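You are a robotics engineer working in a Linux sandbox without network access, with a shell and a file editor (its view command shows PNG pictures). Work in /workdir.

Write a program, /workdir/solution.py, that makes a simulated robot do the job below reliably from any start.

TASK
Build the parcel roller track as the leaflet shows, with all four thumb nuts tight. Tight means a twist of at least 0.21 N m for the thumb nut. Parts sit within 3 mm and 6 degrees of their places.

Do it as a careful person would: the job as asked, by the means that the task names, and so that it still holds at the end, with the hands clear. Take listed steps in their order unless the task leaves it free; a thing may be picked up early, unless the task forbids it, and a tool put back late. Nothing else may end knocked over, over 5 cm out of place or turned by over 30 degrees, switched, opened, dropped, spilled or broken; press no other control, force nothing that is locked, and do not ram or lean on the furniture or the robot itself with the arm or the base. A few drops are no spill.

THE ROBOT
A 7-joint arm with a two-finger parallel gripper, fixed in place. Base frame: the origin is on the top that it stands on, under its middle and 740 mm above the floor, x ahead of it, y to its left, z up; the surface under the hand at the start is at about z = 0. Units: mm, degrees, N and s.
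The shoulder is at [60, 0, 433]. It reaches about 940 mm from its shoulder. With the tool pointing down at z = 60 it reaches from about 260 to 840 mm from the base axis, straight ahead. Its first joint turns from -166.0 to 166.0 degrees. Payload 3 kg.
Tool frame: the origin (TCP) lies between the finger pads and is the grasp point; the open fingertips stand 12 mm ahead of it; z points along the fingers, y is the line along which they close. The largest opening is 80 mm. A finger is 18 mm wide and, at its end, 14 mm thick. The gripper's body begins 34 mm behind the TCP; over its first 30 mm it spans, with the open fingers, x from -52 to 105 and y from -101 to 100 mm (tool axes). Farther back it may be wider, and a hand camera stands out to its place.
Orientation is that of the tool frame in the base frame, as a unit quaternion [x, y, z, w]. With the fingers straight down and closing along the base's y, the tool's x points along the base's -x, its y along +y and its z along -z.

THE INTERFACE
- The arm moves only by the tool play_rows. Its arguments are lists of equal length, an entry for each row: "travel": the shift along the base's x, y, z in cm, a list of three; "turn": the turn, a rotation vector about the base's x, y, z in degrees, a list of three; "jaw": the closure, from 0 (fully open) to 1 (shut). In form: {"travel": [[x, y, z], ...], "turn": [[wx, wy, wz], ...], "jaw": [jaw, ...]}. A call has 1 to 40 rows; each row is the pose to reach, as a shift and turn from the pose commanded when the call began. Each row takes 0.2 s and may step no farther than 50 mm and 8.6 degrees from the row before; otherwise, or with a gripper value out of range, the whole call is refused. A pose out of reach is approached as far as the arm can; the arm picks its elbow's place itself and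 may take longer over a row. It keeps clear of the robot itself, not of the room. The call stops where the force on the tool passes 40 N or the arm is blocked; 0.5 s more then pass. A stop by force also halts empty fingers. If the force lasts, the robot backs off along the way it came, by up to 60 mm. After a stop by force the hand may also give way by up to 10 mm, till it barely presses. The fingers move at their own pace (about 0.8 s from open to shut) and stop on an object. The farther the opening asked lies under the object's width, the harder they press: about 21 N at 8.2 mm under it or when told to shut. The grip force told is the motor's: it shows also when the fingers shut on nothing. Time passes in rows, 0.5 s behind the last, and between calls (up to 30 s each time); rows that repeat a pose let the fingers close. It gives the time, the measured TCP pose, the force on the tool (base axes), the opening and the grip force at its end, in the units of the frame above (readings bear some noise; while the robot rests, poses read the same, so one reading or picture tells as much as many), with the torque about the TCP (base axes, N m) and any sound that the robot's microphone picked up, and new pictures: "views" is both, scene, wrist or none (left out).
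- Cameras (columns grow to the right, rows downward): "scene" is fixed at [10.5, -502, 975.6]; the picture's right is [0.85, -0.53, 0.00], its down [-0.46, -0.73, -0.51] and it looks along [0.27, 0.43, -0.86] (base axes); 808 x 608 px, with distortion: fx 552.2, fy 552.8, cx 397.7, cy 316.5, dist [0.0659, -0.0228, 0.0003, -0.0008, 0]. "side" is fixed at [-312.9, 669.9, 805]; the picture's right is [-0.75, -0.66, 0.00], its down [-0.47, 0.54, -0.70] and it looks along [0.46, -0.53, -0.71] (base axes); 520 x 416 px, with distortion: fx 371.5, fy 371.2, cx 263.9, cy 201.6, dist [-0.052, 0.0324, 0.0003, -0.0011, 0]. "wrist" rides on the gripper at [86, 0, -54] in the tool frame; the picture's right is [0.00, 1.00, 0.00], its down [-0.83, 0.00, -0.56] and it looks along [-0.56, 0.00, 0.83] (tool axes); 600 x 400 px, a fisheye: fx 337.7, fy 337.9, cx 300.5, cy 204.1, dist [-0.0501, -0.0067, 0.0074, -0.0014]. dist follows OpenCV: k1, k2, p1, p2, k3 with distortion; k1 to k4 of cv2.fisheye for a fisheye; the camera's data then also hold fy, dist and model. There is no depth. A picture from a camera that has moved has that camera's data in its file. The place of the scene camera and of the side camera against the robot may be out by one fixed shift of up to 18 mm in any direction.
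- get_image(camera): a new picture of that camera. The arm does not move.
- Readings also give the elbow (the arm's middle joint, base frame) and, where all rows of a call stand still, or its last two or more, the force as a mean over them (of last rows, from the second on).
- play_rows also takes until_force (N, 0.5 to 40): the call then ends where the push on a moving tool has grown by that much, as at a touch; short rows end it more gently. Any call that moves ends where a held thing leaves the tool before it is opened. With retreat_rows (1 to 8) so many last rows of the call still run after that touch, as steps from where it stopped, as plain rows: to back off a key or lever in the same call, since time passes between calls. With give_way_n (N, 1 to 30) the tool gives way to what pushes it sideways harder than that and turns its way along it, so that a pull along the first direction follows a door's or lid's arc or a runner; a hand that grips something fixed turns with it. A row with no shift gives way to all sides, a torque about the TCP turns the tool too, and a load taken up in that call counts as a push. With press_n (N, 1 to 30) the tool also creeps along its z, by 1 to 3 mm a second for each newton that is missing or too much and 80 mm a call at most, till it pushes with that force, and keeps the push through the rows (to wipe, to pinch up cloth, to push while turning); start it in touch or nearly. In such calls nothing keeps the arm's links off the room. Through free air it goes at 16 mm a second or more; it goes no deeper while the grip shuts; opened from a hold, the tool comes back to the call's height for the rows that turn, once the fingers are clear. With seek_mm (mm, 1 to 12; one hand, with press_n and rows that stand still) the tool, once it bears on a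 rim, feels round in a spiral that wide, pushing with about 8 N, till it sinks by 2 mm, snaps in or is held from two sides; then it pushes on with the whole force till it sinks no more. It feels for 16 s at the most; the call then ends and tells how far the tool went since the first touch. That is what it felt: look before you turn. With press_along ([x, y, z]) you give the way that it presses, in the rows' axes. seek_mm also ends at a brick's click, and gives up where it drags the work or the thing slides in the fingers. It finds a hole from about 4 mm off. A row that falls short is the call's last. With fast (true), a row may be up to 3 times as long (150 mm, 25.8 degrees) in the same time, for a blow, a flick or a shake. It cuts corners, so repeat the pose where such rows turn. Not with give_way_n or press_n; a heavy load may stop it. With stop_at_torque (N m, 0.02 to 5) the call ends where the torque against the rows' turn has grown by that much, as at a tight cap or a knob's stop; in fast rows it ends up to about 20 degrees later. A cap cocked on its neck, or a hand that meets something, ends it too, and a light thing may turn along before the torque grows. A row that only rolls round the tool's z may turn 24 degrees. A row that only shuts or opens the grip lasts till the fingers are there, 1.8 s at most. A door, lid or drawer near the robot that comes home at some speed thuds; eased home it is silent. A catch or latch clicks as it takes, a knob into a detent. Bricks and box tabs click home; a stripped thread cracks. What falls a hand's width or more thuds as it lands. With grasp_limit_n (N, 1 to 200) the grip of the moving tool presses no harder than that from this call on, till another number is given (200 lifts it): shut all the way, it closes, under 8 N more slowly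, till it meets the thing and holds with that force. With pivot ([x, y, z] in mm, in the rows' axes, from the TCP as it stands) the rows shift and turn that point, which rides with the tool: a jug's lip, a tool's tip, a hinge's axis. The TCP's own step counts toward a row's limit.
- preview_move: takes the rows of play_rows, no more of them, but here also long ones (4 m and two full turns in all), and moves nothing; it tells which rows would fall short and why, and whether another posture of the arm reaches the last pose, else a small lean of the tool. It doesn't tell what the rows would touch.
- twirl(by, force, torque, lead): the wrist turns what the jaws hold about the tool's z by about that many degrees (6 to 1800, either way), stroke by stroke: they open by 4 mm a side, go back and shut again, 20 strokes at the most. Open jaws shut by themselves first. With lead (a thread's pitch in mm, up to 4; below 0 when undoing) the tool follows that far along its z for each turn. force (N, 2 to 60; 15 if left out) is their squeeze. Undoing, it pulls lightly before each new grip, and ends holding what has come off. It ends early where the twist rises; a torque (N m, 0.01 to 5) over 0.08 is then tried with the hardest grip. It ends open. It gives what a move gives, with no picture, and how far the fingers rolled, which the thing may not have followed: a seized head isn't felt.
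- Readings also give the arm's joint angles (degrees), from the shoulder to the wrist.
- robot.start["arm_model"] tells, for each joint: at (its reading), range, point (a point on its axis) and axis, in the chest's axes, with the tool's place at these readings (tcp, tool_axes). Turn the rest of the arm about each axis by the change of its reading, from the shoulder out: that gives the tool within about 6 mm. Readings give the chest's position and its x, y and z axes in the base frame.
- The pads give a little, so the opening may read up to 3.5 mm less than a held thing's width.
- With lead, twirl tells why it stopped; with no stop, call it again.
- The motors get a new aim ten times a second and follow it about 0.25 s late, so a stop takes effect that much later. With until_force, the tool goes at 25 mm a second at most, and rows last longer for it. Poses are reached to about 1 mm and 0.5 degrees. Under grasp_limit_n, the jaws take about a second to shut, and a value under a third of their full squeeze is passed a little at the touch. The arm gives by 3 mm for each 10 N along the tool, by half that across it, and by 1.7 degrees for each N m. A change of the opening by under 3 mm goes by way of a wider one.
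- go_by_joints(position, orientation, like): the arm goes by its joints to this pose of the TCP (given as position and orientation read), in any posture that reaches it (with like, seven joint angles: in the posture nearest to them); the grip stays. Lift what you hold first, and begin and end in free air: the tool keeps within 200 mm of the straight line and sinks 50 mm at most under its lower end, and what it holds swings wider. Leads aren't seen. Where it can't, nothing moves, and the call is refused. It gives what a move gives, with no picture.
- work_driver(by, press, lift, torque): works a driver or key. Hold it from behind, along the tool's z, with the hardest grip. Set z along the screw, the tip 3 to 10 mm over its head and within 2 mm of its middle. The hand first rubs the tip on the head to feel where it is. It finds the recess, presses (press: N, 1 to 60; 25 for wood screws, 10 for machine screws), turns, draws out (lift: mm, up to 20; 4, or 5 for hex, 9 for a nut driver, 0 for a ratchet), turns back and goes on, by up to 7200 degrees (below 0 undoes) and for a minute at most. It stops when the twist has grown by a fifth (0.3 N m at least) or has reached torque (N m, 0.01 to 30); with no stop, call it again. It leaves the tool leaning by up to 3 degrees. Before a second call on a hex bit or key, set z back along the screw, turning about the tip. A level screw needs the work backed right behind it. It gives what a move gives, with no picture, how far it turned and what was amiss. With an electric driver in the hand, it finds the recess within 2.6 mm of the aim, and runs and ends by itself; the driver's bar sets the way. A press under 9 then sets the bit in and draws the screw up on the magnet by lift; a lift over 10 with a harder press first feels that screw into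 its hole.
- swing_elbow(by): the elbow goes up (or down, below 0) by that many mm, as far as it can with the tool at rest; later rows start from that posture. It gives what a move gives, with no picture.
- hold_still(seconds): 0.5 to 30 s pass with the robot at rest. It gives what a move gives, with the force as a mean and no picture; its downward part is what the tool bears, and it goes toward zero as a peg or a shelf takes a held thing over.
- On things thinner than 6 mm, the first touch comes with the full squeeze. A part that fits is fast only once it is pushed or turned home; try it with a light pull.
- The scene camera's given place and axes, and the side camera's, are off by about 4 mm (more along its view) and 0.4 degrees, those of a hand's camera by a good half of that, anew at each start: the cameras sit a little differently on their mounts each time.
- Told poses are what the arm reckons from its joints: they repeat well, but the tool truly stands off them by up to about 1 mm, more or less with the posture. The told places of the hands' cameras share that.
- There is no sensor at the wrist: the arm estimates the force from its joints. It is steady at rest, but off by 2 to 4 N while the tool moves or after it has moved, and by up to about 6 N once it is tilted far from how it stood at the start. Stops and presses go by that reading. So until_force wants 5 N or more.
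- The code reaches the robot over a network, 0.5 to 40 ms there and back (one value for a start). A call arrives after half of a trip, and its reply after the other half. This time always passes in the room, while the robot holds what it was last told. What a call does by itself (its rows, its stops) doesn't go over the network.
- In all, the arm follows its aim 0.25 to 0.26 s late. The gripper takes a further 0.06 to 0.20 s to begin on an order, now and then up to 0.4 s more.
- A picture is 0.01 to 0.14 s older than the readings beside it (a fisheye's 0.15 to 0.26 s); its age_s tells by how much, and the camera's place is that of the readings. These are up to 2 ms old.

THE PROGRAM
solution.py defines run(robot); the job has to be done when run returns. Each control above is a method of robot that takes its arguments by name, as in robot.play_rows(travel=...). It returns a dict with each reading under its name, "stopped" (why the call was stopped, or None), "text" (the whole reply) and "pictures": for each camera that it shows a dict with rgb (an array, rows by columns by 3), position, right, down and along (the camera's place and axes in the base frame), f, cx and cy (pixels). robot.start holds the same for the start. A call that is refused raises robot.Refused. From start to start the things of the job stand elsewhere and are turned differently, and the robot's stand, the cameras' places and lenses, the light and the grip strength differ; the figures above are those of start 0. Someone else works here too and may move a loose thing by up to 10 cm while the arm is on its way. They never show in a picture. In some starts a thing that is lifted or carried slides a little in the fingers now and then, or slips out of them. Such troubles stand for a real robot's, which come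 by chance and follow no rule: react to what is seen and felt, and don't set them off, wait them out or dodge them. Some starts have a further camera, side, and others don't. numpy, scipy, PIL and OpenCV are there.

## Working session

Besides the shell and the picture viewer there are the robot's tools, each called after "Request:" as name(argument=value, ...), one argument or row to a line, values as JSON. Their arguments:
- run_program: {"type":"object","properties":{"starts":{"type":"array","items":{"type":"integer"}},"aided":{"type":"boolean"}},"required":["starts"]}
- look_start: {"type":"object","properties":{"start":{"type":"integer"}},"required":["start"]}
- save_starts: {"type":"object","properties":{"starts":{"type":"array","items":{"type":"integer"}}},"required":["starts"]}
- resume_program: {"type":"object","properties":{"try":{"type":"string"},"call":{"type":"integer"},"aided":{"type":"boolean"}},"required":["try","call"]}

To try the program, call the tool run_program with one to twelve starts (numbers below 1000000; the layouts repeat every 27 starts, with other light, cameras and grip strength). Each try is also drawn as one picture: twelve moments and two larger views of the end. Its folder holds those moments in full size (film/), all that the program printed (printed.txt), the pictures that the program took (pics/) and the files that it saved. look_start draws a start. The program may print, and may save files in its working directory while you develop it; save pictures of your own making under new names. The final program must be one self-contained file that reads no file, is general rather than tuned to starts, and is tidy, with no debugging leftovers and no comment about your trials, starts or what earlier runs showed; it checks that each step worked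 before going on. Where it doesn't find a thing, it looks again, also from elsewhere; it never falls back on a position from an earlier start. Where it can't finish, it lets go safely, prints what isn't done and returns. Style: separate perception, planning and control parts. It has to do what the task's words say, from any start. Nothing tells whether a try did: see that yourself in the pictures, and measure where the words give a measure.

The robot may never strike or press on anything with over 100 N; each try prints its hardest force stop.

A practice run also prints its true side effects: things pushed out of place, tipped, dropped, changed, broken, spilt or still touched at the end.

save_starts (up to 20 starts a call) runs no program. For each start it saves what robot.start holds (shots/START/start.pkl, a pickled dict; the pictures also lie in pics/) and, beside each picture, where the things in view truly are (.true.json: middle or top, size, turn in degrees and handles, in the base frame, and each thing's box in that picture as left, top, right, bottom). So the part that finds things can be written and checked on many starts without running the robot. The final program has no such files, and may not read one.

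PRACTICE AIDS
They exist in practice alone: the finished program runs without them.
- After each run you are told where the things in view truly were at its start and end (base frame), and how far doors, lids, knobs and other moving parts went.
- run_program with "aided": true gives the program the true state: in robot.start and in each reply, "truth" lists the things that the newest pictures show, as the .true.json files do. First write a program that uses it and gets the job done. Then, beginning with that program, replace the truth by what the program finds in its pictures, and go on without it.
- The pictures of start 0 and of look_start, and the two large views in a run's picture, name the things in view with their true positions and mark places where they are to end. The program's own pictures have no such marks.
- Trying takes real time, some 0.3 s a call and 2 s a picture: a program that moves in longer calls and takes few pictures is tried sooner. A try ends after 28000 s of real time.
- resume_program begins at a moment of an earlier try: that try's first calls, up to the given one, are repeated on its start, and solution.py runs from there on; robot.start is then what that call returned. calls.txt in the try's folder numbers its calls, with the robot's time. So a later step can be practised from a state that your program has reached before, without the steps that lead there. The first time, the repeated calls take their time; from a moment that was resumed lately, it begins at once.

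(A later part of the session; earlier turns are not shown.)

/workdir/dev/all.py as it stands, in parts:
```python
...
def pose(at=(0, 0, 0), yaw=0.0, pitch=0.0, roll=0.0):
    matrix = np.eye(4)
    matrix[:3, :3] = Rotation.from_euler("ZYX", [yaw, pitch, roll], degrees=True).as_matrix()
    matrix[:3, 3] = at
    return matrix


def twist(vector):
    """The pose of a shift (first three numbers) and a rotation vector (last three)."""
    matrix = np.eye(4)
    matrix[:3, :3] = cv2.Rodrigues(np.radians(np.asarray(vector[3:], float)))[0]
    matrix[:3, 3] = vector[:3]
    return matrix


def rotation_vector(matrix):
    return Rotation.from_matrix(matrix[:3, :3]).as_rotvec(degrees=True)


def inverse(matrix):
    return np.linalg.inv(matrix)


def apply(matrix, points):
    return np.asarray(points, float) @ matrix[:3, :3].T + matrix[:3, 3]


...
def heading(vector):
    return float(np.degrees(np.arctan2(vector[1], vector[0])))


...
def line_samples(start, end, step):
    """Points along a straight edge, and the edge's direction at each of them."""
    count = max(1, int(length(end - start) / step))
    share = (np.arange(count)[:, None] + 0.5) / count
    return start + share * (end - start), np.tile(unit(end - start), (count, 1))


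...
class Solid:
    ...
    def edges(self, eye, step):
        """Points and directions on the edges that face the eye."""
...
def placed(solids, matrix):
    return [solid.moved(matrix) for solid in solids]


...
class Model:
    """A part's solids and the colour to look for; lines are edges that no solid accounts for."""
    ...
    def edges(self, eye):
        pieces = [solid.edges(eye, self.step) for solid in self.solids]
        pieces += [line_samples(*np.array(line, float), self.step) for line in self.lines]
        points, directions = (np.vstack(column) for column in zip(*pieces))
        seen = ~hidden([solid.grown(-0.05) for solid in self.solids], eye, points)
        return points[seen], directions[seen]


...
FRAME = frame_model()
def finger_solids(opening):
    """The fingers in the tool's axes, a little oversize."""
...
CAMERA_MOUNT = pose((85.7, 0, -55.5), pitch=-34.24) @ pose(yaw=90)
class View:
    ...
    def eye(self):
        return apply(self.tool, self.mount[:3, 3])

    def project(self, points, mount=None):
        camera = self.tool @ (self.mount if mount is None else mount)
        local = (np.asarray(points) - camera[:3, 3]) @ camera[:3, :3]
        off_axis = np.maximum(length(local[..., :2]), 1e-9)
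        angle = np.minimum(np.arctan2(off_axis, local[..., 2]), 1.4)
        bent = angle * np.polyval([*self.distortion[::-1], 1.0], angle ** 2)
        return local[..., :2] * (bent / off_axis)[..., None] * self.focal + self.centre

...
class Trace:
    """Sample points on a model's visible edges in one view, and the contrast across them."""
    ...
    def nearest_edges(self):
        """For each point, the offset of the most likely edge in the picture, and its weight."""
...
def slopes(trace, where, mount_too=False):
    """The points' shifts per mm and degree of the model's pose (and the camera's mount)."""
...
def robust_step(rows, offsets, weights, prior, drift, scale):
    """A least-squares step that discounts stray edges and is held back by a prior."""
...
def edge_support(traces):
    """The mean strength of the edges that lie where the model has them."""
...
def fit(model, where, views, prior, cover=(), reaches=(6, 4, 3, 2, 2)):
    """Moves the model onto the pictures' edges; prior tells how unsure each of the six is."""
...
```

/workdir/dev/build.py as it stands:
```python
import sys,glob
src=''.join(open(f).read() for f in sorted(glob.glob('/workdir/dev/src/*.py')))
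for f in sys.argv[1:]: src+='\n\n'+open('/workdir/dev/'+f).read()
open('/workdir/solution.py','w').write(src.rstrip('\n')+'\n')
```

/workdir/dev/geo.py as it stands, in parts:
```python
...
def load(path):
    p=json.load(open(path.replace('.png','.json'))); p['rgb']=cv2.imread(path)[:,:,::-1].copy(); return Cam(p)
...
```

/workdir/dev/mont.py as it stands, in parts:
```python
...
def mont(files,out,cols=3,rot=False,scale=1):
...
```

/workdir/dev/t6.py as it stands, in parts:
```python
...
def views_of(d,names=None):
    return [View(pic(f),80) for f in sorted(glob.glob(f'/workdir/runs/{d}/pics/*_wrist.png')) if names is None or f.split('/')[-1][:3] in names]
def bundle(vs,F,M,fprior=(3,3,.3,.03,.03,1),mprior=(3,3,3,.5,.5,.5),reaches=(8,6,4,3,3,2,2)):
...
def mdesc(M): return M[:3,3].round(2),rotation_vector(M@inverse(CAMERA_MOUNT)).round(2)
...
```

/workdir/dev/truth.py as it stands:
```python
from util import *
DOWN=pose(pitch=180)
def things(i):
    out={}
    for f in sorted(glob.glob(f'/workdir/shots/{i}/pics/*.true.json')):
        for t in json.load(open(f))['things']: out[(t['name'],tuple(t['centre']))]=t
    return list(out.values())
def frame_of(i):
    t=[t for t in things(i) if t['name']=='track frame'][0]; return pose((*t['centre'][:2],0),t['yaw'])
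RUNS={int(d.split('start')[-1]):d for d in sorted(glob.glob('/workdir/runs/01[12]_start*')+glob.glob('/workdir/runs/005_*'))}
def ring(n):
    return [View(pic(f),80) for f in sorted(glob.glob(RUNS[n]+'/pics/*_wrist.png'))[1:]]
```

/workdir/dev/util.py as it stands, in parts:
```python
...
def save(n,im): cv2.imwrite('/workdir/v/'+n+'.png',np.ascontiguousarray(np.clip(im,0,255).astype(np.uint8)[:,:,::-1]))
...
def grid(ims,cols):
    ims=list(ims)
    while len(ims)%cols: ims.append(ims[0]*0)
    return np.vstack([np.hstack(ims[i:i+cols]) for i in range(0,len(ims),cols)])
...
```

```bash
cd /workdir/dev; cat exp_base.py exp2.py exp4.py exp5.py
```

```text
DOWN=pose(pitch=180)
np.set_printoptions(precision=2,suppress=True,linewidth=200)
MOUNT0=pose((85.1,0.5,-53.5),pitch=-34.24)@pose(yaw=90)@twist((0,0,0,.19,-.1,.27))
class Arm:
    def __init__(s,robot):
        s.robot=robot; s.jaw=0.0; s.note(robot.start); s.aim=s.tool
        s.jaw=1.0 if s.r['gripper_force']>5 else 1-s.gap/80
    def note(s,r):
        s.r=r; T=pose(r['position']); T[:3,:3]=Rotation.from_quat(r['orientation']).as_matrix(); s.tool=T; s.gap=r['finger_gap']; return r
    def show(s,t):
        r=s.r; print(t,r['position'],'err',s.tool[:3,3]-s.aim[:3,3],rotation_vector(s.tool@inverse(s.aim)),'F',r['ft_force'],'gap',r['finger_gap'],r['gripper_force'],(r['stopped'] or '')[:60],'t',r['time_s'],[ (k,r[k]) for k in r if 'sound' in k or 'hear' in k])
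    def joint(s,T):
        J=postures(T,2); like=J[np.argmin(0.5*np.abs(J[:,2])+np.abs(J[:,1])+0.3*np.abs(J[:,4])+6*np.maximum(12-limit_room(J),0)+3*np.maximum(30-own_gap(link_frames(J)),0))]; print('like',like.round())
        s.note(s.robot.go_by_joints(position=T[:3,3].tolist(),orientation=Rotation.from_matrix(T[:3,:3]).as_quat().tolist(),like=like.tolist())); s.aim=T
    def rows(s,d=(0,0,0),**kw):
        return s.to(shifted(s.aim,d),**kw)
    def to(s,T,step=30,hold=0,opening=None,**kw):
        if opening is not None: s.jaw=float(np.clip(1-opening/80,0,1))
        d=T[:3,3]-s.aim[:3,3]; w=rotation_vector(T@inverse(s.aim))
        n=int(max(1,np.ceil(length(d)/step),np.ceil(length(w)/8)))
        t=list(np.arange(1,n+1)/n)+[1]*hold
        r=s.note(s.robot.play_rows(travel=[(d*k/10).tolist() for k in t],turn=[(w*k).tolist() for k in t],jaw=[s.jaw]*len(t),**kw))
        if r['stopped']:
            k=(s.tool[:3,3]-s.aim[:3,3])@d/max(d@d,1e-6); T=shifted(s.aim,d*k)
        s.aim=T
        return r
    def settle(s,T,n=3):
        for i in range(n):
            e=T[:3,3]-s.tool[:3,3]; print('  settle',e)
            if length(e)<0.25: break
            s.rows(e,hold=1)
    def look(s):
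        r=s.rows(views='wrist'); v=View(r['pictures']['wrist'],s.gap,MOUNT0); v.tool[:3,3]=r['position']; v.cover=placed(finger_solids(s.gap),v.tool); s.tool=v.tool.copy(); return v
def descr(T):
    return np.r_[T[:3,3],Rotation.from_matrix(T[:3,:3]).as_euler('ZYX',degrees=True)]
def locate(model,W,v,ext,prior,cover=()):
    W=scan(model,W,[v],np.array(ext,float),cover); return fit(model,W,[v],prior,cover)
def pick(a,m,W,up,opening,ext=(4,4,0,0,0,3),prior=(3,3,.3,0,0,3),lean=0):
    a.joint(raised(W@pose(pitch=lean),up+100)@DOWN); a.to(raised(W,up)@pose(pitch=lean)@DOWN@pose((0,0,-80)),opening=opening,hold=1)
    v=a.look(); f=locate(m,W,v,ext,prior); print(m.name,descr(f.where),round(f.support,2),f.spread)
    W=f.where; T=raised(W,up)@pose(pitch=lean)@DOWN; a.to(T,step=20,hold=1); a.show('down'); a.settle(T); a.rows(opening=0); a.show('shut'); a.look()
    held=inverse(a.tool)@W
    a.rows((0,0,110),hold=3); a.show('lift'); return held
def place(a,m,held,seat,z,F,hprior=(2,2,2,1,2,2),hover=105):
    H=raised(F@seat,hover)@inverse(held)
    a.joint(raised(H,20)); a.to(H,hold=1); v=a.look()
    g=fit(m,v.tool@held,[v],hprior); print('in hand',descr(inverse(v.tool@held)@g.where),round(g.support,2),g.spread)
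    cover=placed(m.solids,g.where); held=inverse(v.tool)@g.where
    f=locate(FRAME,F,v,(3,3,0,0,0,1),(3,3,2,.3,.3,1),cover); print('frame',descr(f.where),round(f.support,2))
    F2=pose((*f.where[:2,3],0),heading(f.where[:3,0]))
    T=raised(F2@seat,z)@inverse(held)
    return T
def run(robot):
    a=Arm(robot)
    F=pose((315,135,0),-90)
    parts=[(BRAKE_ROLLER,None,0),(STEEL_ROLLER,(93,267,15),76),(BRAKE_ROLLER,(606,499,15),23)]
    for k,(m,c,yaw) in enumerate(parts):
        held=inverse(DOWN)@pose((0,0,-2)) if c is None else pick(a,m,pose(c,yaw),2,36)
        T=place(a,m,held,pose((NOTCHES[4+k],0,0),90),50,F)
        a.to(T,step=15,hold=1); a.show('above'); a.settle(T); a.rows((0,0,-7),step=2,until_force=6,hold=1); a.show('low')
        a.rows(opening=33); a.show('open'); a.rows((0,0,110))
    m=END_STOP
    held=pick(a,m,pose((335,590,33),0),17,24)
    T=place(a,m,held,pose((147,0,0),90),70,F,hover=125)
    a.to(T,step=15,hold=1); a.show('above'); a.settle(T); a.look(); a.rows((0,0,-20),step=2,until_force=6,hold=1); a.show('low'); a.look()
    a.rows(opening=14); a.show('open'); a.look(); a.rows((0,0,70)); a.look(); a.rows((0,0,60))
    m=KEEPER_BAR
    for y,side in ((-92,1),(-134,-1)):
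        held=pick(a,m,pose((370,y,20),0),4,27,(0,4,0,0,0,2),(0,3,.3,0,0,2))
        T=place(a,m,held,pose((0,78*side,0),180),96,F,(0,2,1,1,1,2),hover=115)
        a.to(T,step=15,hold=1); a.show('above'); a.settle(T); a.look(); a.rows((0,0,-20),step=2,until_force=6,hold=1); a.show('low'); a.look()
        if a.r['position'][2]>86: break
        a.rows(opening=27); a.show('open'); a.look(); a.rows((0,0,90)); a.look()
DOWN=pose(pitch=180)
def run(robot):
    az0=heading(np.array(robot.start['position'])-SHOULDER)
    order=[-90,-45,0,45,90]
    if az0>0: order=order[::-1]
    for k,az in enumerate([az0]+order):
        T=pose(SHOULDER*(1,1,0),az)@pose((380,0,330),0,15)@DOWN
        J=postures(T); like=J[np.argmin(np.abs(J[:,2])+np.abs(J[:,1]))]
        r=robot.go_by_joints(position=T[:3,3].tolist(),orientation=Rotation.from_matrix(T[:3,:3]).as_quat().tolist(),like=like.tolist())
        if k: robot.play_rows(travel=[[0,0,0]],turn=[[0,0,0]],jaw=[0],views='wrist')
def run(robot):
    a=Arm(robot)
    a.joint(pose((400,300,280))@DOWN)
    T=pose((380,170,170))@DOWN
    J=postures(T,2); q=J[np.argmin(np.abs(J[:,2])+np.abs(J[:,4]))]
    for j7,op in ((20,80),(110,80),(65,40),(-25,20),(-70,0),(-115,30),(-160,80),(-200,80)):
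        q[6]=j7; T=link_frames(q)[7][0]
        a.note(robot.go_by_joints(position=T[:3,3].tolist(),orientation=Rotation.from_matrix(T[:3,:3]).as_quat().tolist(),like=q.tolist())); a.aim=T
        a.rows(opening=op,hold=1); a.look(); print(a.r['position'],a.gap,a.r['joint angles'])
```

```bash
cd /workdir/dev; cat t5.py t6.py cal.py mont.py dims.py; ls ../runs ../runs/013_start0 ../runs/013_start0/pics
```

```text
from truth import *
import time
def rect(*c): return [(c[i],c[(i+1)%4]) for i in range(4)]
TABLE=Model('table',[],None,12,rect((-390,-600,0),(390,-600,0),(390,600,0),(-390,600,0)))
LEAF=Model('leaflet',[],None,8,rect((0,-210,0),(148.5,-210,257.2),(148.5,210,257.2),(0,210,0)))
ims=[];out={}
for n in sorted(RUNS):
    vs=ring(n); t0=time.time()
    ch=Chart(pose((300,0,0)),(760,1000),8)
    f,seen=ch.mosaic(vs,edge_field,OWN_BASE)
    (s,T),(s2,_)=ch.matches(f,outline_template(390,600,7),730,np.arange(-90,90,1.5),2,40)
    if (T[:3,3]-SHOULDER)@T[:3,0]<0: T=T@pose(yaw=180)
    T=scan(TABLE,T,vs,np.array((10,10,0,0,0,1.2)),OWN_BASE); ft=fit(TABLE,T,vs,(8,8,0,0,0,1),OWN_BASE); T=ft.where
    t1=time.time()
    P=np.array([pose((x,y,0),a) for x in np.arange(110,270,7) for y in np.arange(-300,300,9) for a in np.arange(-8,8.1,2)])
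    L=sweep(LEAF,T@P,vs); t2=time.time()
    L=scan(LEAF,L,vs,np.array((6,6,0,0,2,1.5))); fl=fit(LEAF,L,vs,(5,5,2,0,2,1)); L=fl.where
    d=inverse(T)@L
    print(n,round(s,2),round(s2,2),T[:2,3].round(1),round(heading(T[:3,0]),1),round(ft.support,2),'leaf',d[:3,3].round(1),rotation_vector(d).round(1),round(fl.support,2),round(t1-t0,1),round(t2-t1,1))
    out[n]=(T,L)
    if n in (27,47,53): ims+= [overlay(v,[(TABLE,T),(LEAF,L)],1) for v in vs[1:4]]
save('a',grid(ims,3)); pickle.dump(out,open('rooms.pkl','wb'))
from truth import *
from dims import fit_dims
def views_of(d,names=None):
    return [View(pic(f),80) for f in sorted(glob.glob(f'/workdir/runs/{d}/pics/*_wrist.png')) if names is None or f.split('/')[-1][:3] in names]
def bundle(vs,F,M,fprior=(3,3,.3,.03,.03,1),mprior=(3,3,3,.5,.5,.5),reaches=(8,6,4,3,3,2,2)):
    drift=np.zeros(12)
    for reach in reaches:
        for v in vs: v.mount=M
        ts=[Trace(v,FRAME,F,reach) for v in vs]; ts=[t for t in ts if len(t.points)]
        rows=np.vstack([slopes(t,F,True) for t in ts]); o,w=(np.concatenate(c) for c in zip(*[t.nearest_edges() for t in ts]))
        st,sp=robust_step(rows,o,w,np.r_[fprior,mprior],drift,reach/2.5); drift+=st; F=F@twist(st[:6]); M=M@twist(st[6:])
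    for v in vs: v.mount=M
    return F,M,sp,edge_support([Trace(v,FRAME,F,2) for v in vs])
def mdesc(M): return M[:3,3].round(2),rotation_vector(M@inverse(CAMERA_MOUNT)).round(2)
if __name__=='__main__':
    W,M=pickle.load(open('cal0.pkl','rb')); print('cal0',mdesc(M))
    vs=views_of('004_start0','002 003 005 006 007 010 011 012 016 017 019 021 023'.split())+views_of('003_start0','015 016 018'.split())
    F,M,sp,s=bundle(vs,pose((315,135,0),-90),M); print(F[:3,3],heading(F[:3,0]),mdesc(M),sp,s)
    for v in vs:
        f=fit(FRAME,F,[v],(2,2,2,.5,.5,.5)); d=inverse(F)@f.where; print(round(heading(-v.tool[:3,0])),v.tool[:3,3].round(),(f.where[:3,3]-F[:3,3]).round(1),rotation_vector(f.where@inverse(F)).round(2),round(f.support,2))
    pickle.dump((F,M),open('cal0b.pkl','wb'))
    r=json.load(open('/workdir/runs/004_start0/pics/000_wrist.json')); print(View(pic('/workdir/runs/004_start0/pics/000_wrist.png'),80).tool[:3,3], pickle.load(open('/workdir/shots/0/start.pkl','rb'))['position'])
    for i in range(1,12):
        s=pickle.load(open(f'/workdir/shots/{i}/start.pkl','rb')); v=View(s['pictures']['wrist'],80); Rq=np.eye(4); Rq[:3,:3]=Rotation.from_quat(s['orientation']).as_matrix()
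        print(i,v.tool[:3,3]-s['position'],rotation_vector(v.tool@inverse(Rq)))
from dims import *
W,M=pickle.load(open('cal0.pkl','rb')); M[2,3]=-53.5
def fing(gap):
    def mk(d):
        xa,xb,yi,yp,yo,zt,zb=d; L=[]
        for s in (-1,1):
            g=gap/2
            L+=[((xa,s*(g+yp),zb),(xa,s*(g+yp),zt)),((xa,s*(g+yo),zb),(xa,s*(g+yo),zt)),((xa,s*(g+2),zt),(xa,s*(g+yo),zt)),((xa,s*(g+2),zb),(xa,s*(g+yp),zb))]
            L+=[((xa-2,s*(g+yp),zb),(xb+2,s*(g+yp),zb)),((xb,s*(g+2),zb),(xb,s*(g+yp-3),zb))]
        return Model('f',[],None,0.53,L)
    return mk
class Bare(View):
    def __init__(s,*a): super().__init__(*a); s.cover=[]
    def shows(s,p,cover=(),border=4): return np.ones(len(p),bool)
ims=[]
for n,gap in (('034',80),('032',32),('031',0)):
    v=Bare(pic(f'../runs/004_start0/pics/{n}_wrist.png'),gap,M)
    Y,Z=np.meshgrid(np.arange(-5,25,0.06),np.arange(16,-22,-0.06))
    for s in (-1,1):
        im=v.colours(v.project(apply(v.tool,np.stack([np.full(Y.shape,9.),s*(Y+gap/2),Z],-1))))
        im=np.clip(im*1.2,0,255)
        for y in range(-5,25,5): im[::6,int((y+5)/0.06)]=(255,0,0) if y==0 else (0,200,255)
        for z in range(15,-22,-5): im[int((16-z)/0.06),::6]=(255,0,0) if z==0 else (0,200,255)
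        ims.append(im)
save('a',grid(ims,3))
import sys,cv2,numpy as np,glob
def mont(files,out,cols=3,rot=False,scale=1):
    ims=[]
    for f in files:
        im=cv2.imread(f)
        if rot: im=im[::-1,::-1].copy()
        if scale!=1: im=cv2.resize(im,None,fx=scale,fy=scale,interpolation=cv2.INTER_CUBIC if scale>1 else cv2.INTER_AREA)
        cv2.putText(im,f.split('/')[-1][:-4],(5,18),0,0.5,(0,255,255),1); ims.append(im)
    while len(ims)%cols: ims.append(ims[0]*0)
    cv2.imwrite('/workdir/v/'+out+'.png',np.vstack([np.hstack(ims[i:i+cols]) for i in range(0,len(ims),cols)]))
from util import *
def fit_dims(mk,d,views,W,names,prior,vprior=(2,2,2,.2,.2,.3),reaches=(6,5,4,3,3,2,2,2)):
    d=np.array(d,float); Ws=[W.copy() for v in views] if isinstance(W,np.ndarray) else list(W); n=len(d)
    drift=np.zeros(n+6*len(views))
    for reach in reaches:
        m=mk(d); ms=[mk(d+1e-3*e) for e in np.eye(n)]; R=[];O=[];Wt=[]
        from scipy.spatial import cKDTree
        for k,(v,w) in enumerate(zip(views,Ws)):
            t=Trace(v,m,w,reach); eye=apply(inverse(w),v.eye)
            r=np.zeros((len(t.points),n+6*len(views)))
            for j,m2 in enumerate(ms):
                p2=m2.edges(eye)[0]; dist,idx=cKDTree(p2).query(t.points)
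                r[:,j]=np.where(dist<0.02,((v.project(apply(w,p2[idx]))-t.pixels)*t.normals).sum(-1)/1e-3,0)
            r[:,n+6*k:n+6*k+6]=slopes(t,w); o,wt=t.nearest_edges(); R.append(r);O.append(o);Wt.append(wt)
        st,sp=robust_step(np.vstack(R),np.concatenate(O),np.concatenate(Wt),np.r_[prior,np.tile(vprior,len(views))],drift,reach/2.5)
        drift+=st; d+=st[:n]; Ws=[w@twist(st[n+6*k:n+6*k+6]) for k,w in enumerate(Ws)]
    print(' '.join(f'{a}={b:.2f}({c:.2f})' for a,b,c in zip(names.split(),d,sp)))
    return d,Ws
../runs:
003_start0
004_start0
005_start1
005_start13
006_start0
007_start0
008_start0
009_start0
010_start0
011_start27
011_start29
011_start30
011_start31
011_start32
011_start34
011_start35
011_start38
011_start39
012_start44
012_start46
012_start47
012_start50
012_start51
012_start53
013_start0
013_start28

../runs/013_start0:
calls.txt
film
film.png
pics
printed.txt
solution.py

../runs/013_start0/pics:
000_scene.json
000_scene.png
000_side.json
000_side.png
000_wrist.json
000_wrist.png
004_wrist.json
004_wrist.png
008_wrist.json
008_wrist.png
011_wrist.json
011_wrist.png
015_wrist.json
015_wrist.png
019_wrist.json
019_wrist.png
022_wrist.json
022_wrist.png
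026_wrist.json
026_wrist.png
030_wrist.json
030_wrist.png
```

View /workdir/start0/pics/000_scene.png

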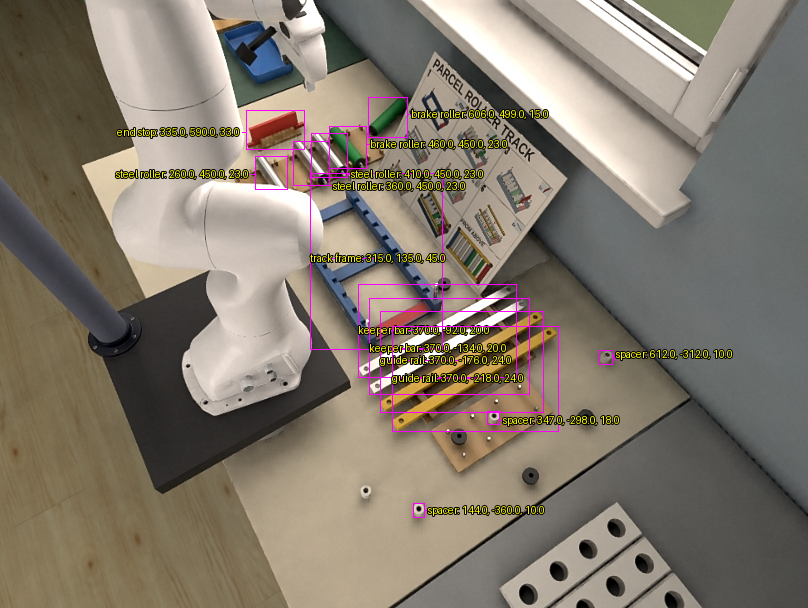

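```bash
cd /workdir/dev; cat ../runs/013_start0/printed.txt; cat > t7.py <<'E'
from t6 import *
from mont import mont
mont(sorted(glob.glob('/workdir/runs/013_start0/pics/*_wrist.png'))[1:],'a',3)
import re
for d,F in (('013_start0',pose((315,135,0),-90)),('013_start28',pose((302,137,0),-84))):
    vs=views_of(d)[1:]
    L=[l for l in open(f'../runs/{d}/printed.txt') if l.startswith('[')]
    for v,l in zip(vs,L):
        p=eval(l[:l.index(']')+1]); g=float(l[l.index(']')+1:].split()[0]); v.tool[:3,3]=p; v.opening=g; v.cover=placed(finger_solids(g),v.tool)
    F,M,sp,s=bundle(vs,F,CAMERA_MOUNT,fprior=(3,3,.3,.2,.2,1),reaches=(10,8,6,4,3,3,2,2)); print(F[:3,3],rotation_vector(F),mdesc(M),sp,s)
    for v in vs:
        f=fit(FRAME,F,[v],(2,2,2,.5,.5,.5)); print(round(heading(-v.tool[:3,0])),(f.where[:3,3]-F[:3,3]).round(1),rotation_vector(f.where@inverse(F)).round(2),round(f.support,2))
    pickle.dump((vs,F,M),open(d+'.pkl','wb'))
E
python3 t7.py
```

```text
like [ 44.  -1.  -2. 146.  -0.  36.  42.]
[380.0, 169.9, 170.1] 80.0 [28.4, 6.6, -0.4, 162.1, 0.3, 11.3, 19.7]
[380.1, 169.8, 169.8] 80.0 [30.2, 6.7, -1.9, 162.1, 1.8, 11.1, 108.7]
[380.0, 169.7, 169.5] 40.2 [28.8, 6.7, -0.9, 162.2, -0.3, 10.9, 65.1]
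[380.0, 169.8, 169.9] 19.9 [27.3, 6.6, 0.6, 162.2, 0.3, 10.9, -25.2]
[379.9, 169.9, 169.7] 0.0 [25.9, 6.7, 1.8, 162.3, -1.5, 10.8, -68.9]
[379.7, 170.0, 169.9] 30.0 [23.9, 6.6, 3.5, 162.0, -2.7, 11.5, -112.9]
[379.7, 170.1, 169.6] 80.0 [25.5, 6.7, 2.1, 162.1, -1.4, 11.2, -159.1]
[379.9, 170.2, 169.5] 80.0 [22.3, 6.7, 5.0, 162.1, -2.4, 11.1, -198.5]
[314.09 134.48   0.02] [ -0.    -0.   -90.08] (array([ 86.15,   0.19, -53.79]), array([-0.17, -0.09,  0.06])) [0.48 0.26 0.3  0.03 0.01 0.42 0.63 0.19 0.25 0.02 0.24 0.35] 0.5920676600286005
8 [-0.2  0.   0.3] [0.01 0.04 0.02] 0.63
-82 [-0.1 -0.3 -0.3] [-0.09  0.15 -0.06] 0.6
-37 [-0.  -0.1 -0. ] [ 0.05 -0.03 -0.  ] 0.57
53 [ 0.   0.1 -0.1] [0.03 0.05 0.02] 0.61
98 [-0.1  0.2 -0.2] [-0.01 -0.   -0.01] 0.62
143 [ 0. -0.  0.] [ 0.04 -0.03 -0.03] 0.57
-172 [0.  0.1 0. ] [-0.04  0.02  0.03] 0.59
-132 [ 0.1 -0.  -0.1] [-0.08  0.01  0.05] 0.59
[301.01 136.72  -0.01] [ -0.21  -0.03 -84.19] (array([ 89.1 ,  -2.19, -58.69]), array([-0.02, -0.  , -0.  ])) [0.59 0.18 0.3  0.03 0.02 0.42 0.65 0.19 0.25 0.02 0.23 0.34] 0.5405281001656096
8 [ 0.  -0.   0.1] [ 0.01 -0.09  0.  ] 0.5
-82 [ 0.  -0.4 -0.3] [-0.06  0.1  -0.09] 0.6
-37 [ 0.1 -0.4 -0.5] [-0.12 -0.04 -0.04] 0.53
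53 [-0.2  0.  -0.1] [-0.02  0.13  0.06] 0.52
98 [-0.1  0.1 -0.1] [-0.03  0.08  0.03] 0.57
143 [-0.   0.1 -0.2] [0.04 0.05 0.02] 0.52
-172 [0.  0.3 0. ] [-0.14 -0.01  0.08] 0.55
-132 [-0.   0.  -0.1] [-0.02 -0.03 -0.02] 0.57
```

View /workdir/v/a.png

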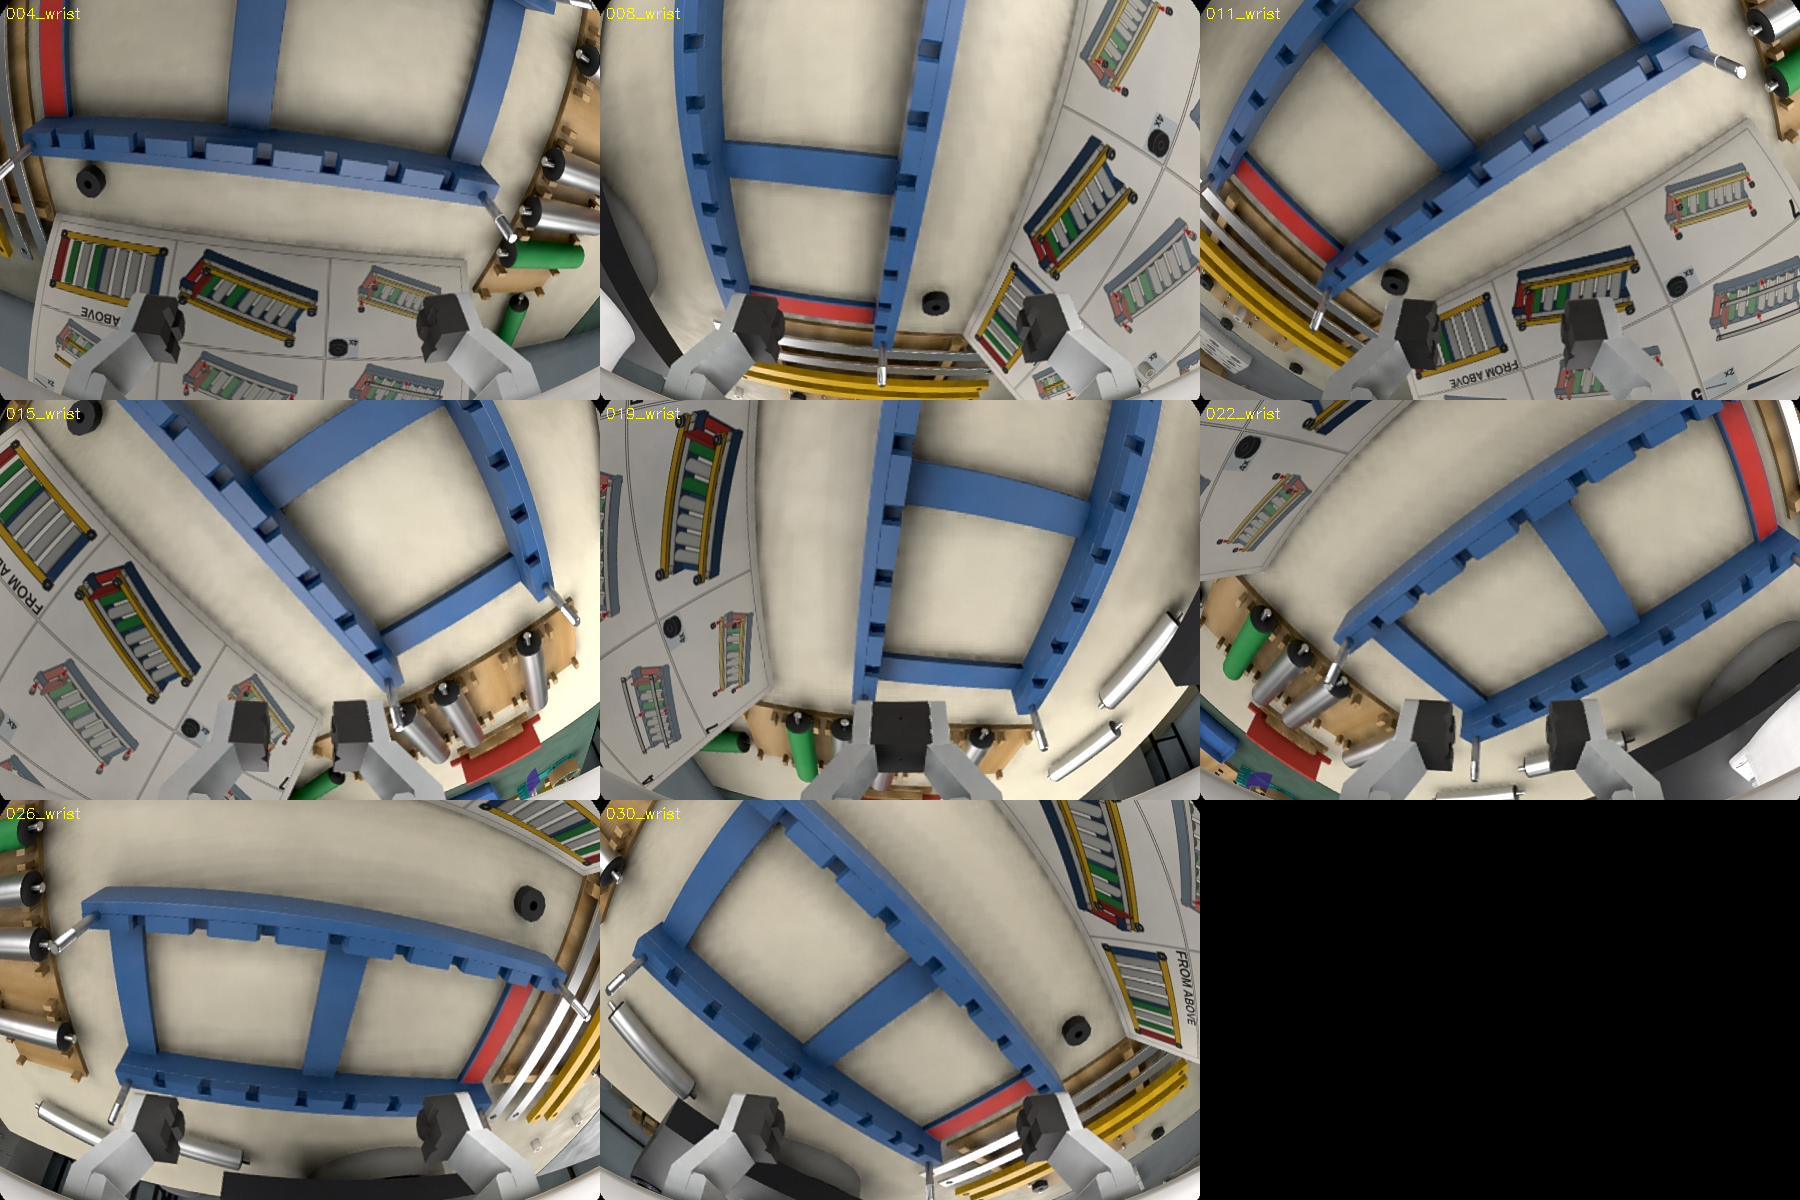

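```bash
cd /workdir/dev; cat > t8.py <<'E'
from t6 import *
ims=[]
for d in ('013_start0','013_start28'):
    vs,F,M=pickle.load(open(d+'.pkl','rb'))
    for v in (vs[0],vs[3],vs[4]):
        im=cv2.resize(v.image[270:400,300 if v.opening<70 else 400:][:,:150],None,fx=4,fy=4,interpolation=cv2.INTER_CUBIC)
        g=v.opening/2; ox=300 if v.opening<70 else 400
        for p in [(9,g+8.7,-6),(9,g+8.7,9),(9,g+13.6,9),(9,g+13.6,-6),(-9,g+8.7,-6),(-9,g,-6),(9,g,-6),(9,g,9),(9,g,12)]:
            u=(v.project(apply(v.tool,p))-(ox,270)+0.5)*4-0.5
            cv2.circle(im,tuple(u.astype(int)),3,(255,0,0),-1)
        ims.append(im*1.3)
save('a',grid(ims,3))
E
python3 t8.py
```

```text
(no output)
```

View /workdir/v/a.png

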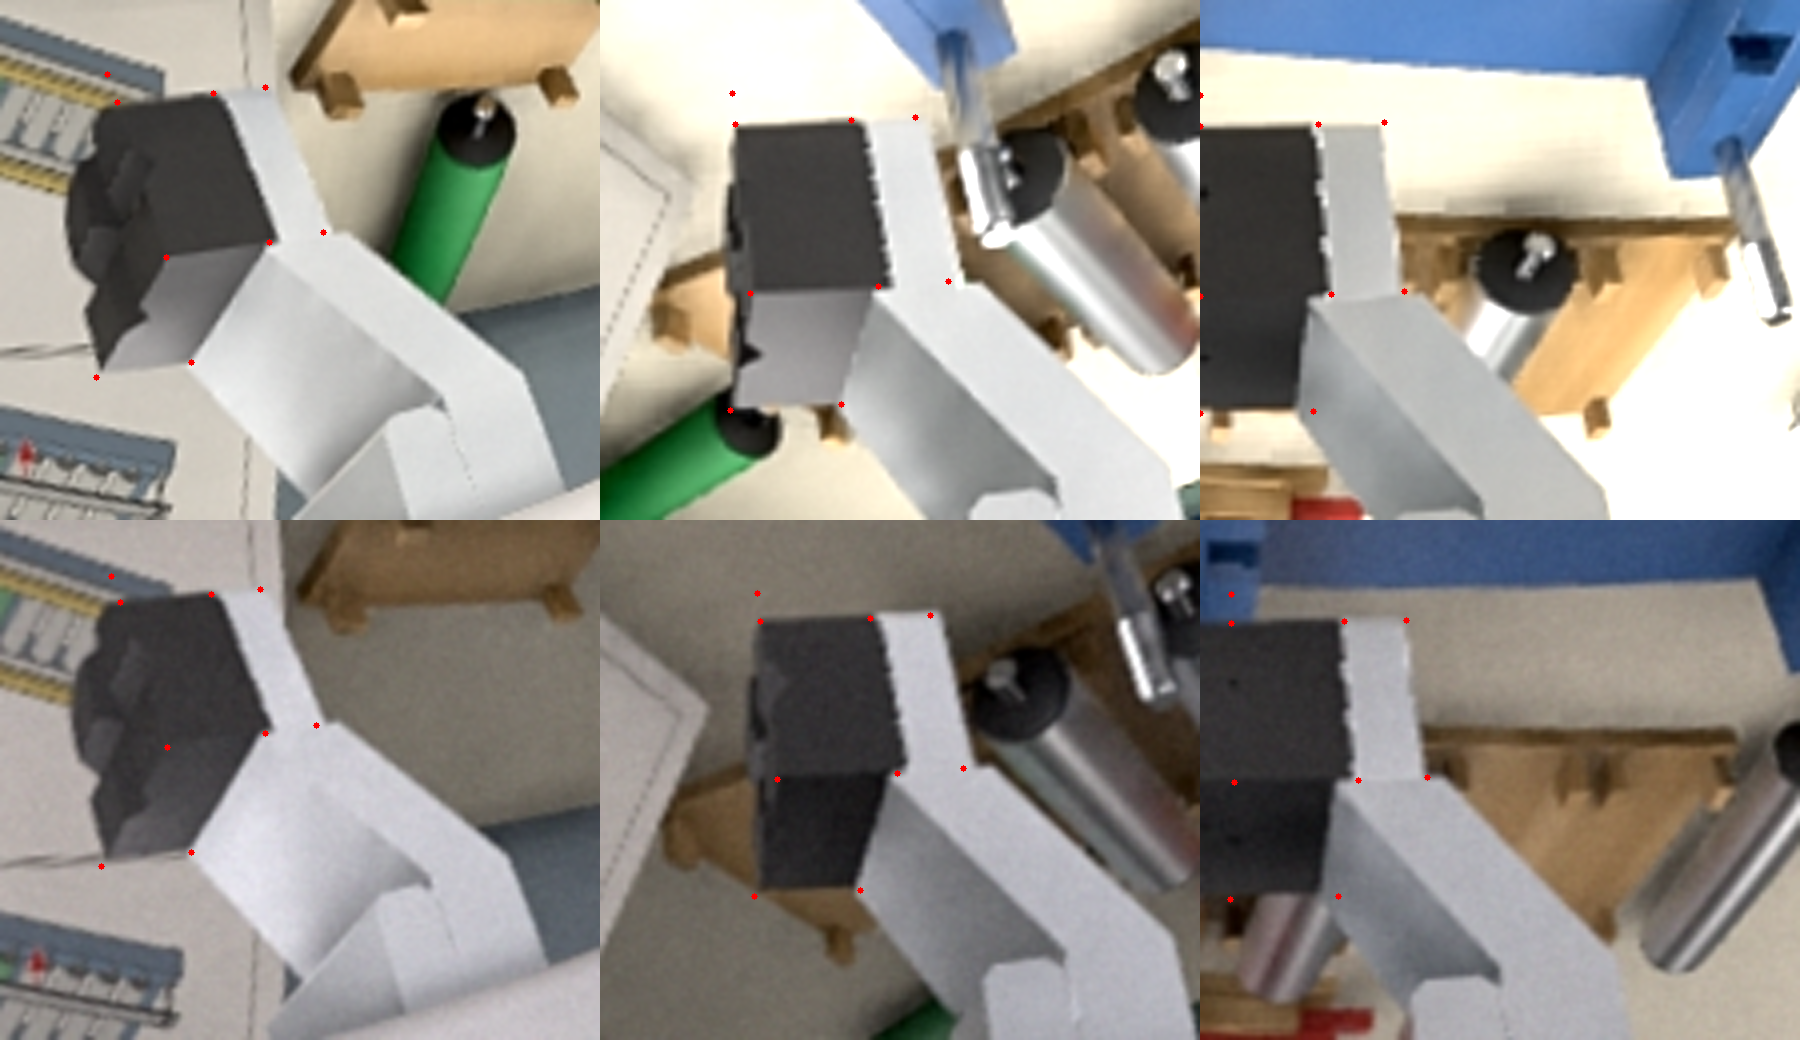

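```bash
cd /workdir/dev; cat > t8.py <<'E'
from t6 import *
from scipy.optimize import least_squares
def lines(g,d):
    yp,yo,zt,zb,xb,yq=d; L=[]
    for s in (-1,1):
        h=g/2
        L+=[((9,s*(h+yp),-5),(9,s*(h+yp),8)),((9,s*(h+yo),-5),(9,s*(h+yo),8)),((9,s*(h+1),zt),(9,s*(h+12.5),zt)),
            ((7,s*(h+yq),zb),(-7,s*(h+yq),zb)),((xb,s*(h+1),zb),(xb,s*(h+7.5),zb))]
    return L
def mk(g,d): return Model('f',[],None,0.53,lines(g,d))
D=np.array([8.7,13.6,9,-6,-9,8.7])
data=[pickle.load(open(d+'.pkl','rb')) for d in ('013_start0','013_start28')]
for vs,F,M in data:
    for v in vs: v.cover=[]; v.size=v.size+(0,25)
for it in range(4):
    R=[];O=[];W=[]
    for vs,F,M in data:
        for v in vs:
            if v.opening<5: continue
            t=Trace(v,mk(v.opening,D),v.tool,3); o,w=t.nearest_edges()
            cols=[]
            for e in np.eye(6):
                p=mk(v.opening,D+1e-3*e).edges(np.zeros(3))[0]; assert len(p)==len(t.points)
                cols.append(((v.project(apply(v.tool,p))-t.pixels)*t.normals).sum(-1)/1e-3)
            R.append(np.array(cols).T);O.append(o);W.append(w)
    st,sp=robust_step(np.vstack(R),np.concatenate(O),np.concatenate(W),np.array([1,1,1,1e-3,1,1.]),np.zeros(6),1); D+=st
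print(D,sp)
def cal(vs,M=CAMERA_MOUNT,prior=(3,3,3,.25,.25,.25)):
    drift=np.zeros(6)
    for reach in (16,12,8,5,3,2,2):
        for v in vs: v.mount=M
        ts=[Trace(v,mk(v.opening,D),v.tool,reach) for v in vs]
        rows=np.vstack([slopes(t,t.view.tool,True)[:,6:] for t in ts]); o,w=(np.concatenate(c) for c in zip(*[t.nearest_edges() for t in ts]))
        st,sp=robust_step(rows,o,w,np.array(prior),drift,reach/2.5); drift+=st; M=M@twist(st)
    for v in vs: v.mount=M
    return M,sp,edge_support([Trace(v,mk(v.opening,D),v.tool,2) for v in vs])
for vs,F,M in data:
    print('bundle',mdesc(M))
    for v in vs:
        v.mount=M
        if v.opening>5:
            t=Trace(v,mk(v.opening,D),v.tool,3); o,w=t.nearest_edges(); n=np.cumsum([0]+[len(line_samples(*np.array(l,float),.53)[0]) for l in lines(v.opening,D)])
            print(v.opening,np.array([np.median(o[a:b]) for a,b in zip(n,n[1:])]))
    for sel in ([0,1,2,3,5,6,7],[0],[1,3],[5,6]):
        M2,sp,s=cal([vs[i] for i in sel]); print(sel,mdesc(M2),sp,round(s,2))
E
python3 t8.py
```

```text
[ 9.3  14.26  9.09 -6.   -8.28  8.04] [0.02 0.02 0.03 0.   0.05 0.02]
bundle (array([ 86.15,   0.19, -53.79]), array([-0.17, -0.09,  0.06]))
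80.0 [ 0.86  0.82  0.16  0.06 -0.29  0.5   0.21  0.1  -0.98  0.54]
80.0 [ 1.13  0.76 -0.55 -0.15 -0.66  0.49  0.23  0.85 -0.89  0.27]
40.2 [ 1.52  0.74 -0.18 -0.76 -0.19  0.51  0.09  0.43 -0.7   0.47]
19.9 [ 0.66  0.33 -0.38 -0.28 -0.18  1.17  1.2   0.14 -1.25  0.74]
30.0 [ 0.69  0.42 -0.16 -0.57 -0.19  0.99  0.28  0.57 -0.92  0.5 ]
80.0 [ 0.88  1.1  -0.01 -0.11 -0.13  0.5   0.22  0.71 -0.95  0.5 ]
80.0 [ 1.03  1.05 -0.23 -0.08 -0.52  0.5   0.16  0.51 -1.01  0.49]
[0, 1, 2, 3, 5, 6, 7] (array([ 86.07,  -0.08, -53.93]), array([-0.14,  0.08,  0.03])) [0.14 0.3  0.13 0.18 0.07 0.04] 0.7
[0] (array([ 86.08,   0.03, -53.82]), array([-0.13,  0.04,  0.08])) [0.48 0.38 0.18 0.23 0.21 0.1 ] 0.66
[1, 3] (array([ 86.02,  -0.04, -53.85]), array([-0.19,  0.06,  0.09])) [0.22 0.37 0.17 0.22 0.11 0.07] 0.66
[5, 6] (array([ 86.08,  -0.06, -53.83]), array([-0.07,  0.03, -0.02])) [0.23 0.36 0.17 0.22 0.11 0.07] 0.74
bundle (array([ 89.1 ,  -2.19, -58.69]), array([-0.02, -0.  , -0.  ]))
80.0 [ 0.63  0.39  0.02 -0.58  0.21  0.41  0.43 -0.47 -0.35  0.14]
80.0 [ 0.85  0.97  0.79 -0.59  0.13  0.45 -0.22 -0.42 -0.26 -0.35]
40.0 [ 0.58  0.1   0.35 -0.63  0.46  0.58  0.41 -0.56 -0.44 -0.25]
20.0 [ 0.51  1.02  0.43 -0.66  0.4   0.58  0.47 -0.57 -0.36 -0.31]
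30.0 [ 0.2   0.15  0.25 -0.7   0.47  0.6   0.25  0.48 -0.32 -0.45]
79.8 [ 0.95  1.07 -0.07 -0.62  0.29  0.37  0.32 -0.77 -0.23 -0.29]
79.8 [ 1.07  0.99 -0.13 -0.59 -0.    0.37  0.24 -0.56 -0.51 -0.06]
[0, 1, 2, 3, 5, 6, 7] (array([ 89.07,  -2.08, -58.99]), array([0.02, 0.1 , 0.15])) [0.15 0.33 0.14 0.19 0.07 0.04] 0.71
[0] (array([ 85.43,   0.04, -55.87]), array([-0.08, -0.02, -0.05])) [0.51 0.4  0.2  0.24 0.23 0.11] 0.47
[1, 3] (array([ 89.12,  -2.31, -58.92]), array([0.  , 0.04, 0.03])) [0.24 0.4  0.17 0.23 0.11 0.07] 0.73
[5, 6] (array([ 89.15,  -1.94, -58.89]), array([0.04, 0.02, 0.22])) [0.25 0.4  0.17 0.22 0.12 0.07] 0.75
```

```bash
cd /workdir/dev
sed -i 's/^MOUNT0=.*/MOUNT0=twist((0,0,0,-.16,0,.04))@CAMERA_MOUNT; MOUNT0[:3,3]=(86.1,0.05,-53.85)/' exp_base.py; python3 build.py exp_base.py exp2.py; tail -5 ../runs/006_start0/calls.txt
```

```text
80 111.9 s play_rows
81 113.5 s play_rows
82 114.6 s play_rows
83 115.3 s play_rows
84 117.2 s play_rows
```

Request:
resume_program(
  try="006_start0",
  call=84,
)

```text
start 0: the program crashed; ended at 172 s after 40 calls; force stops 6, the hardest at 40 N; side effects: none; picture: runs/014_start0/film.png
truly, at the start (base frame, mm): track frame middle [315.0, 135.0, 45.0], turned -90.0 degrees; steel roller middle [93.0, 267.0, 15.0], turned 166.0 degrees; steel roller middle [260.0, 450.0, 23.0], turned 0.0 degrees; steel roller middle [65.0, 454.0, 15.0], turned -20.0 degrees; steel roller middle [360.0, 450.0, 23.0], turned 0.0 degrees; brake roller middle [460.0, 450.0, 23.0], turned 0.0 degrees; steel roller middle [410.0, 450.0, 23.0], turned 0.0 degrees; brake roller middle [606.0, 499.0, 15.0], turned 113.0 degrees; end stop middle [335.0, 590.0, 33.0], turned -90.0 degrees; keeper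 bar middle [370.0, -92.0, 20.0], turned 0.0 degrees; guide rail middle [370.0, -176.0, 24.0], turned 0.0 degrees; keeper bar middle [370.0, -134.0, 20.0], turned 0.0 degrees; guide rail middle [370.0, -218.0, 24.0], turned 0.0 degrees; spacer middle [612.0, -312.0, 10.0], turned 106.0 degrees; spacer middle [144.0, -360.0, 10.0], turned -75.0 degrees; spacer middle [347.0, -298.0, 18.0], turned 135.0 degrees
truly, at the end (base frame, mm): track frame middle [315.0, 136.0, 45.0], turned -90.0 degrees; steel roller middle [93.0, 267.0, 15.0], turned 166.0 degrees; steel roller middle [314.0, 276.0, 34.0], turned -90.0 degrees; steel roller middle [313.0, 150.0, 34.0], turned 90.0 degrees; steel roller middle [314.0, 233.0, 34.0], turned -90.0 degrees; brake roller middle [313.0, 107.0, 34.0], turned -90.0 degrees; steel roller middle [313.0, 192.0, 34.0], turned -90.0 degrees; brake roller middle [606.0, 499.0, 15.0], turned 113.0 degrees; end stop middle [335.0, 590.0, 33.0], turned -90.0 degrees; keeper bar middle [370.0, -92.0, 20.0], turned 0.0 degrees; guide rail middle [370.0, -176.0, 24.0], turned 0.0 degrees; keeper bar middle [370.0, -134.0, 20.0], turned 0.0 degrees; guide rail middle [370.0, -218.0, 24.0], turned 0.0 degrees; spacer middle [612.0, -312.0, 10.0], turned 106.0 degrees; spacer middle [144.0, -360.0, 10.0], turned -75.0 degrees; spacer middle [347.0, -298.0, 18.0], turned 135.0 degrees
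19 0.91 1.   0.75 0.21]
frame [313.99 135.04   0.07 -90.04  -0.07  -0.31] 0.46
above [315.2, 65.2, 91.3] err [ 0.59 -0.2  -0.11] [ 0.16  0.03 -0.06] F [0.3, 0.3, 1.0] gap 0.0 14.4  t 152.6 []
  settle [-0.59  0.2   0.11]
  settle [ 0.51 -0.6  -0.09]
  settle [0.41 1.   0.31]
low [315.1, 65.4, 84.6] err [ 0.15 -0.61 -0.12] [ 0.16  0.03 -0.06] F [-0.3, -0.4, -0.4] gap 0.0 14.5  t 156.9 []
open [315.1, 65.4, 84.6] err [ 0.15 -0.61 -0.12] [ 0.16  0.03 -0.06] F [-0.3, -0.4, -0.4] gap 33.1 0.1  t 158.0 []
like [43. 59. -1. 74.  1. 47. 19.]
brake roller [602.54 496.18  15.    23.2    0.    -0.  ] 0.13 [2.38 0.56 0.3  0.   0.   1.43]
down [605.3, 261.2, 198.9] err [  -0.62 -237.73    3.69] [ 32.83 -16.86 -17.77] F [-2.4, 1.9, 2.9] gap 32.8 0.0 stopped in row 2: the force on the tool passed its limit at  t 165.8 []
  settle [  -2.76  234.98 -181.9 ]
  settle [  -3.76  232.98 -182.3 ]
  settle [  -5.76  231.48 -182.1 ]
shut [610.1, 265.7, 196.3] err [   2.5   -87.33 -111.82] [ 29.9  -19.59 -19.46] F [-0.1, 1.6, 0.1] gap 0.0 15.2  t 169.6 []
lift [609.6, 265.9, 306.5] err [   2.    -87.13 -111.62] [ 30.03 -19.68 -19.45] F [-0.9, 1.3, 0.6] gap 0.0 14.7  t 172.3 []
Traceback (most recent call last):
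  File "solution.py", line 778, in run
    T=place(a,m,held,pose((NOTCHES[4+k],0,0),90),50,F)
  File "solution.py", line 763, in place
    a.joint(raised(H,20)); a.to(H,hold=1); v=a.look()
    ~~~~~~~^^^^^^^^^^^^^^
  File "solution.py", line 730, in joint
    J=postures(T,2); like=J[np.argmin(0.5*np.abs(J[:,2])+np.abs(J[:,1])+0.3*np.abs(J[:,4])+6*np.maximum(12-limit_room(J),0)+3*np.maximum(30-own_gap(link_frames(J)),0))]; print('like',like.round())
                            ~~~~~~~~~^^^^^^^^^^^^^^^^^^^^^^^^^^^^^^^^^^^^^^^^^^^^^^^^^^^^^^^^^^^^^^^^^^^^^^^^^^^^^^^^^^^^^^^^^^^^^^^^^^^^^^^^^^^^^^^^^^^^^^^^^^^^^^^^^^
ValueError: attempt to get argmin of an empty sequence
```

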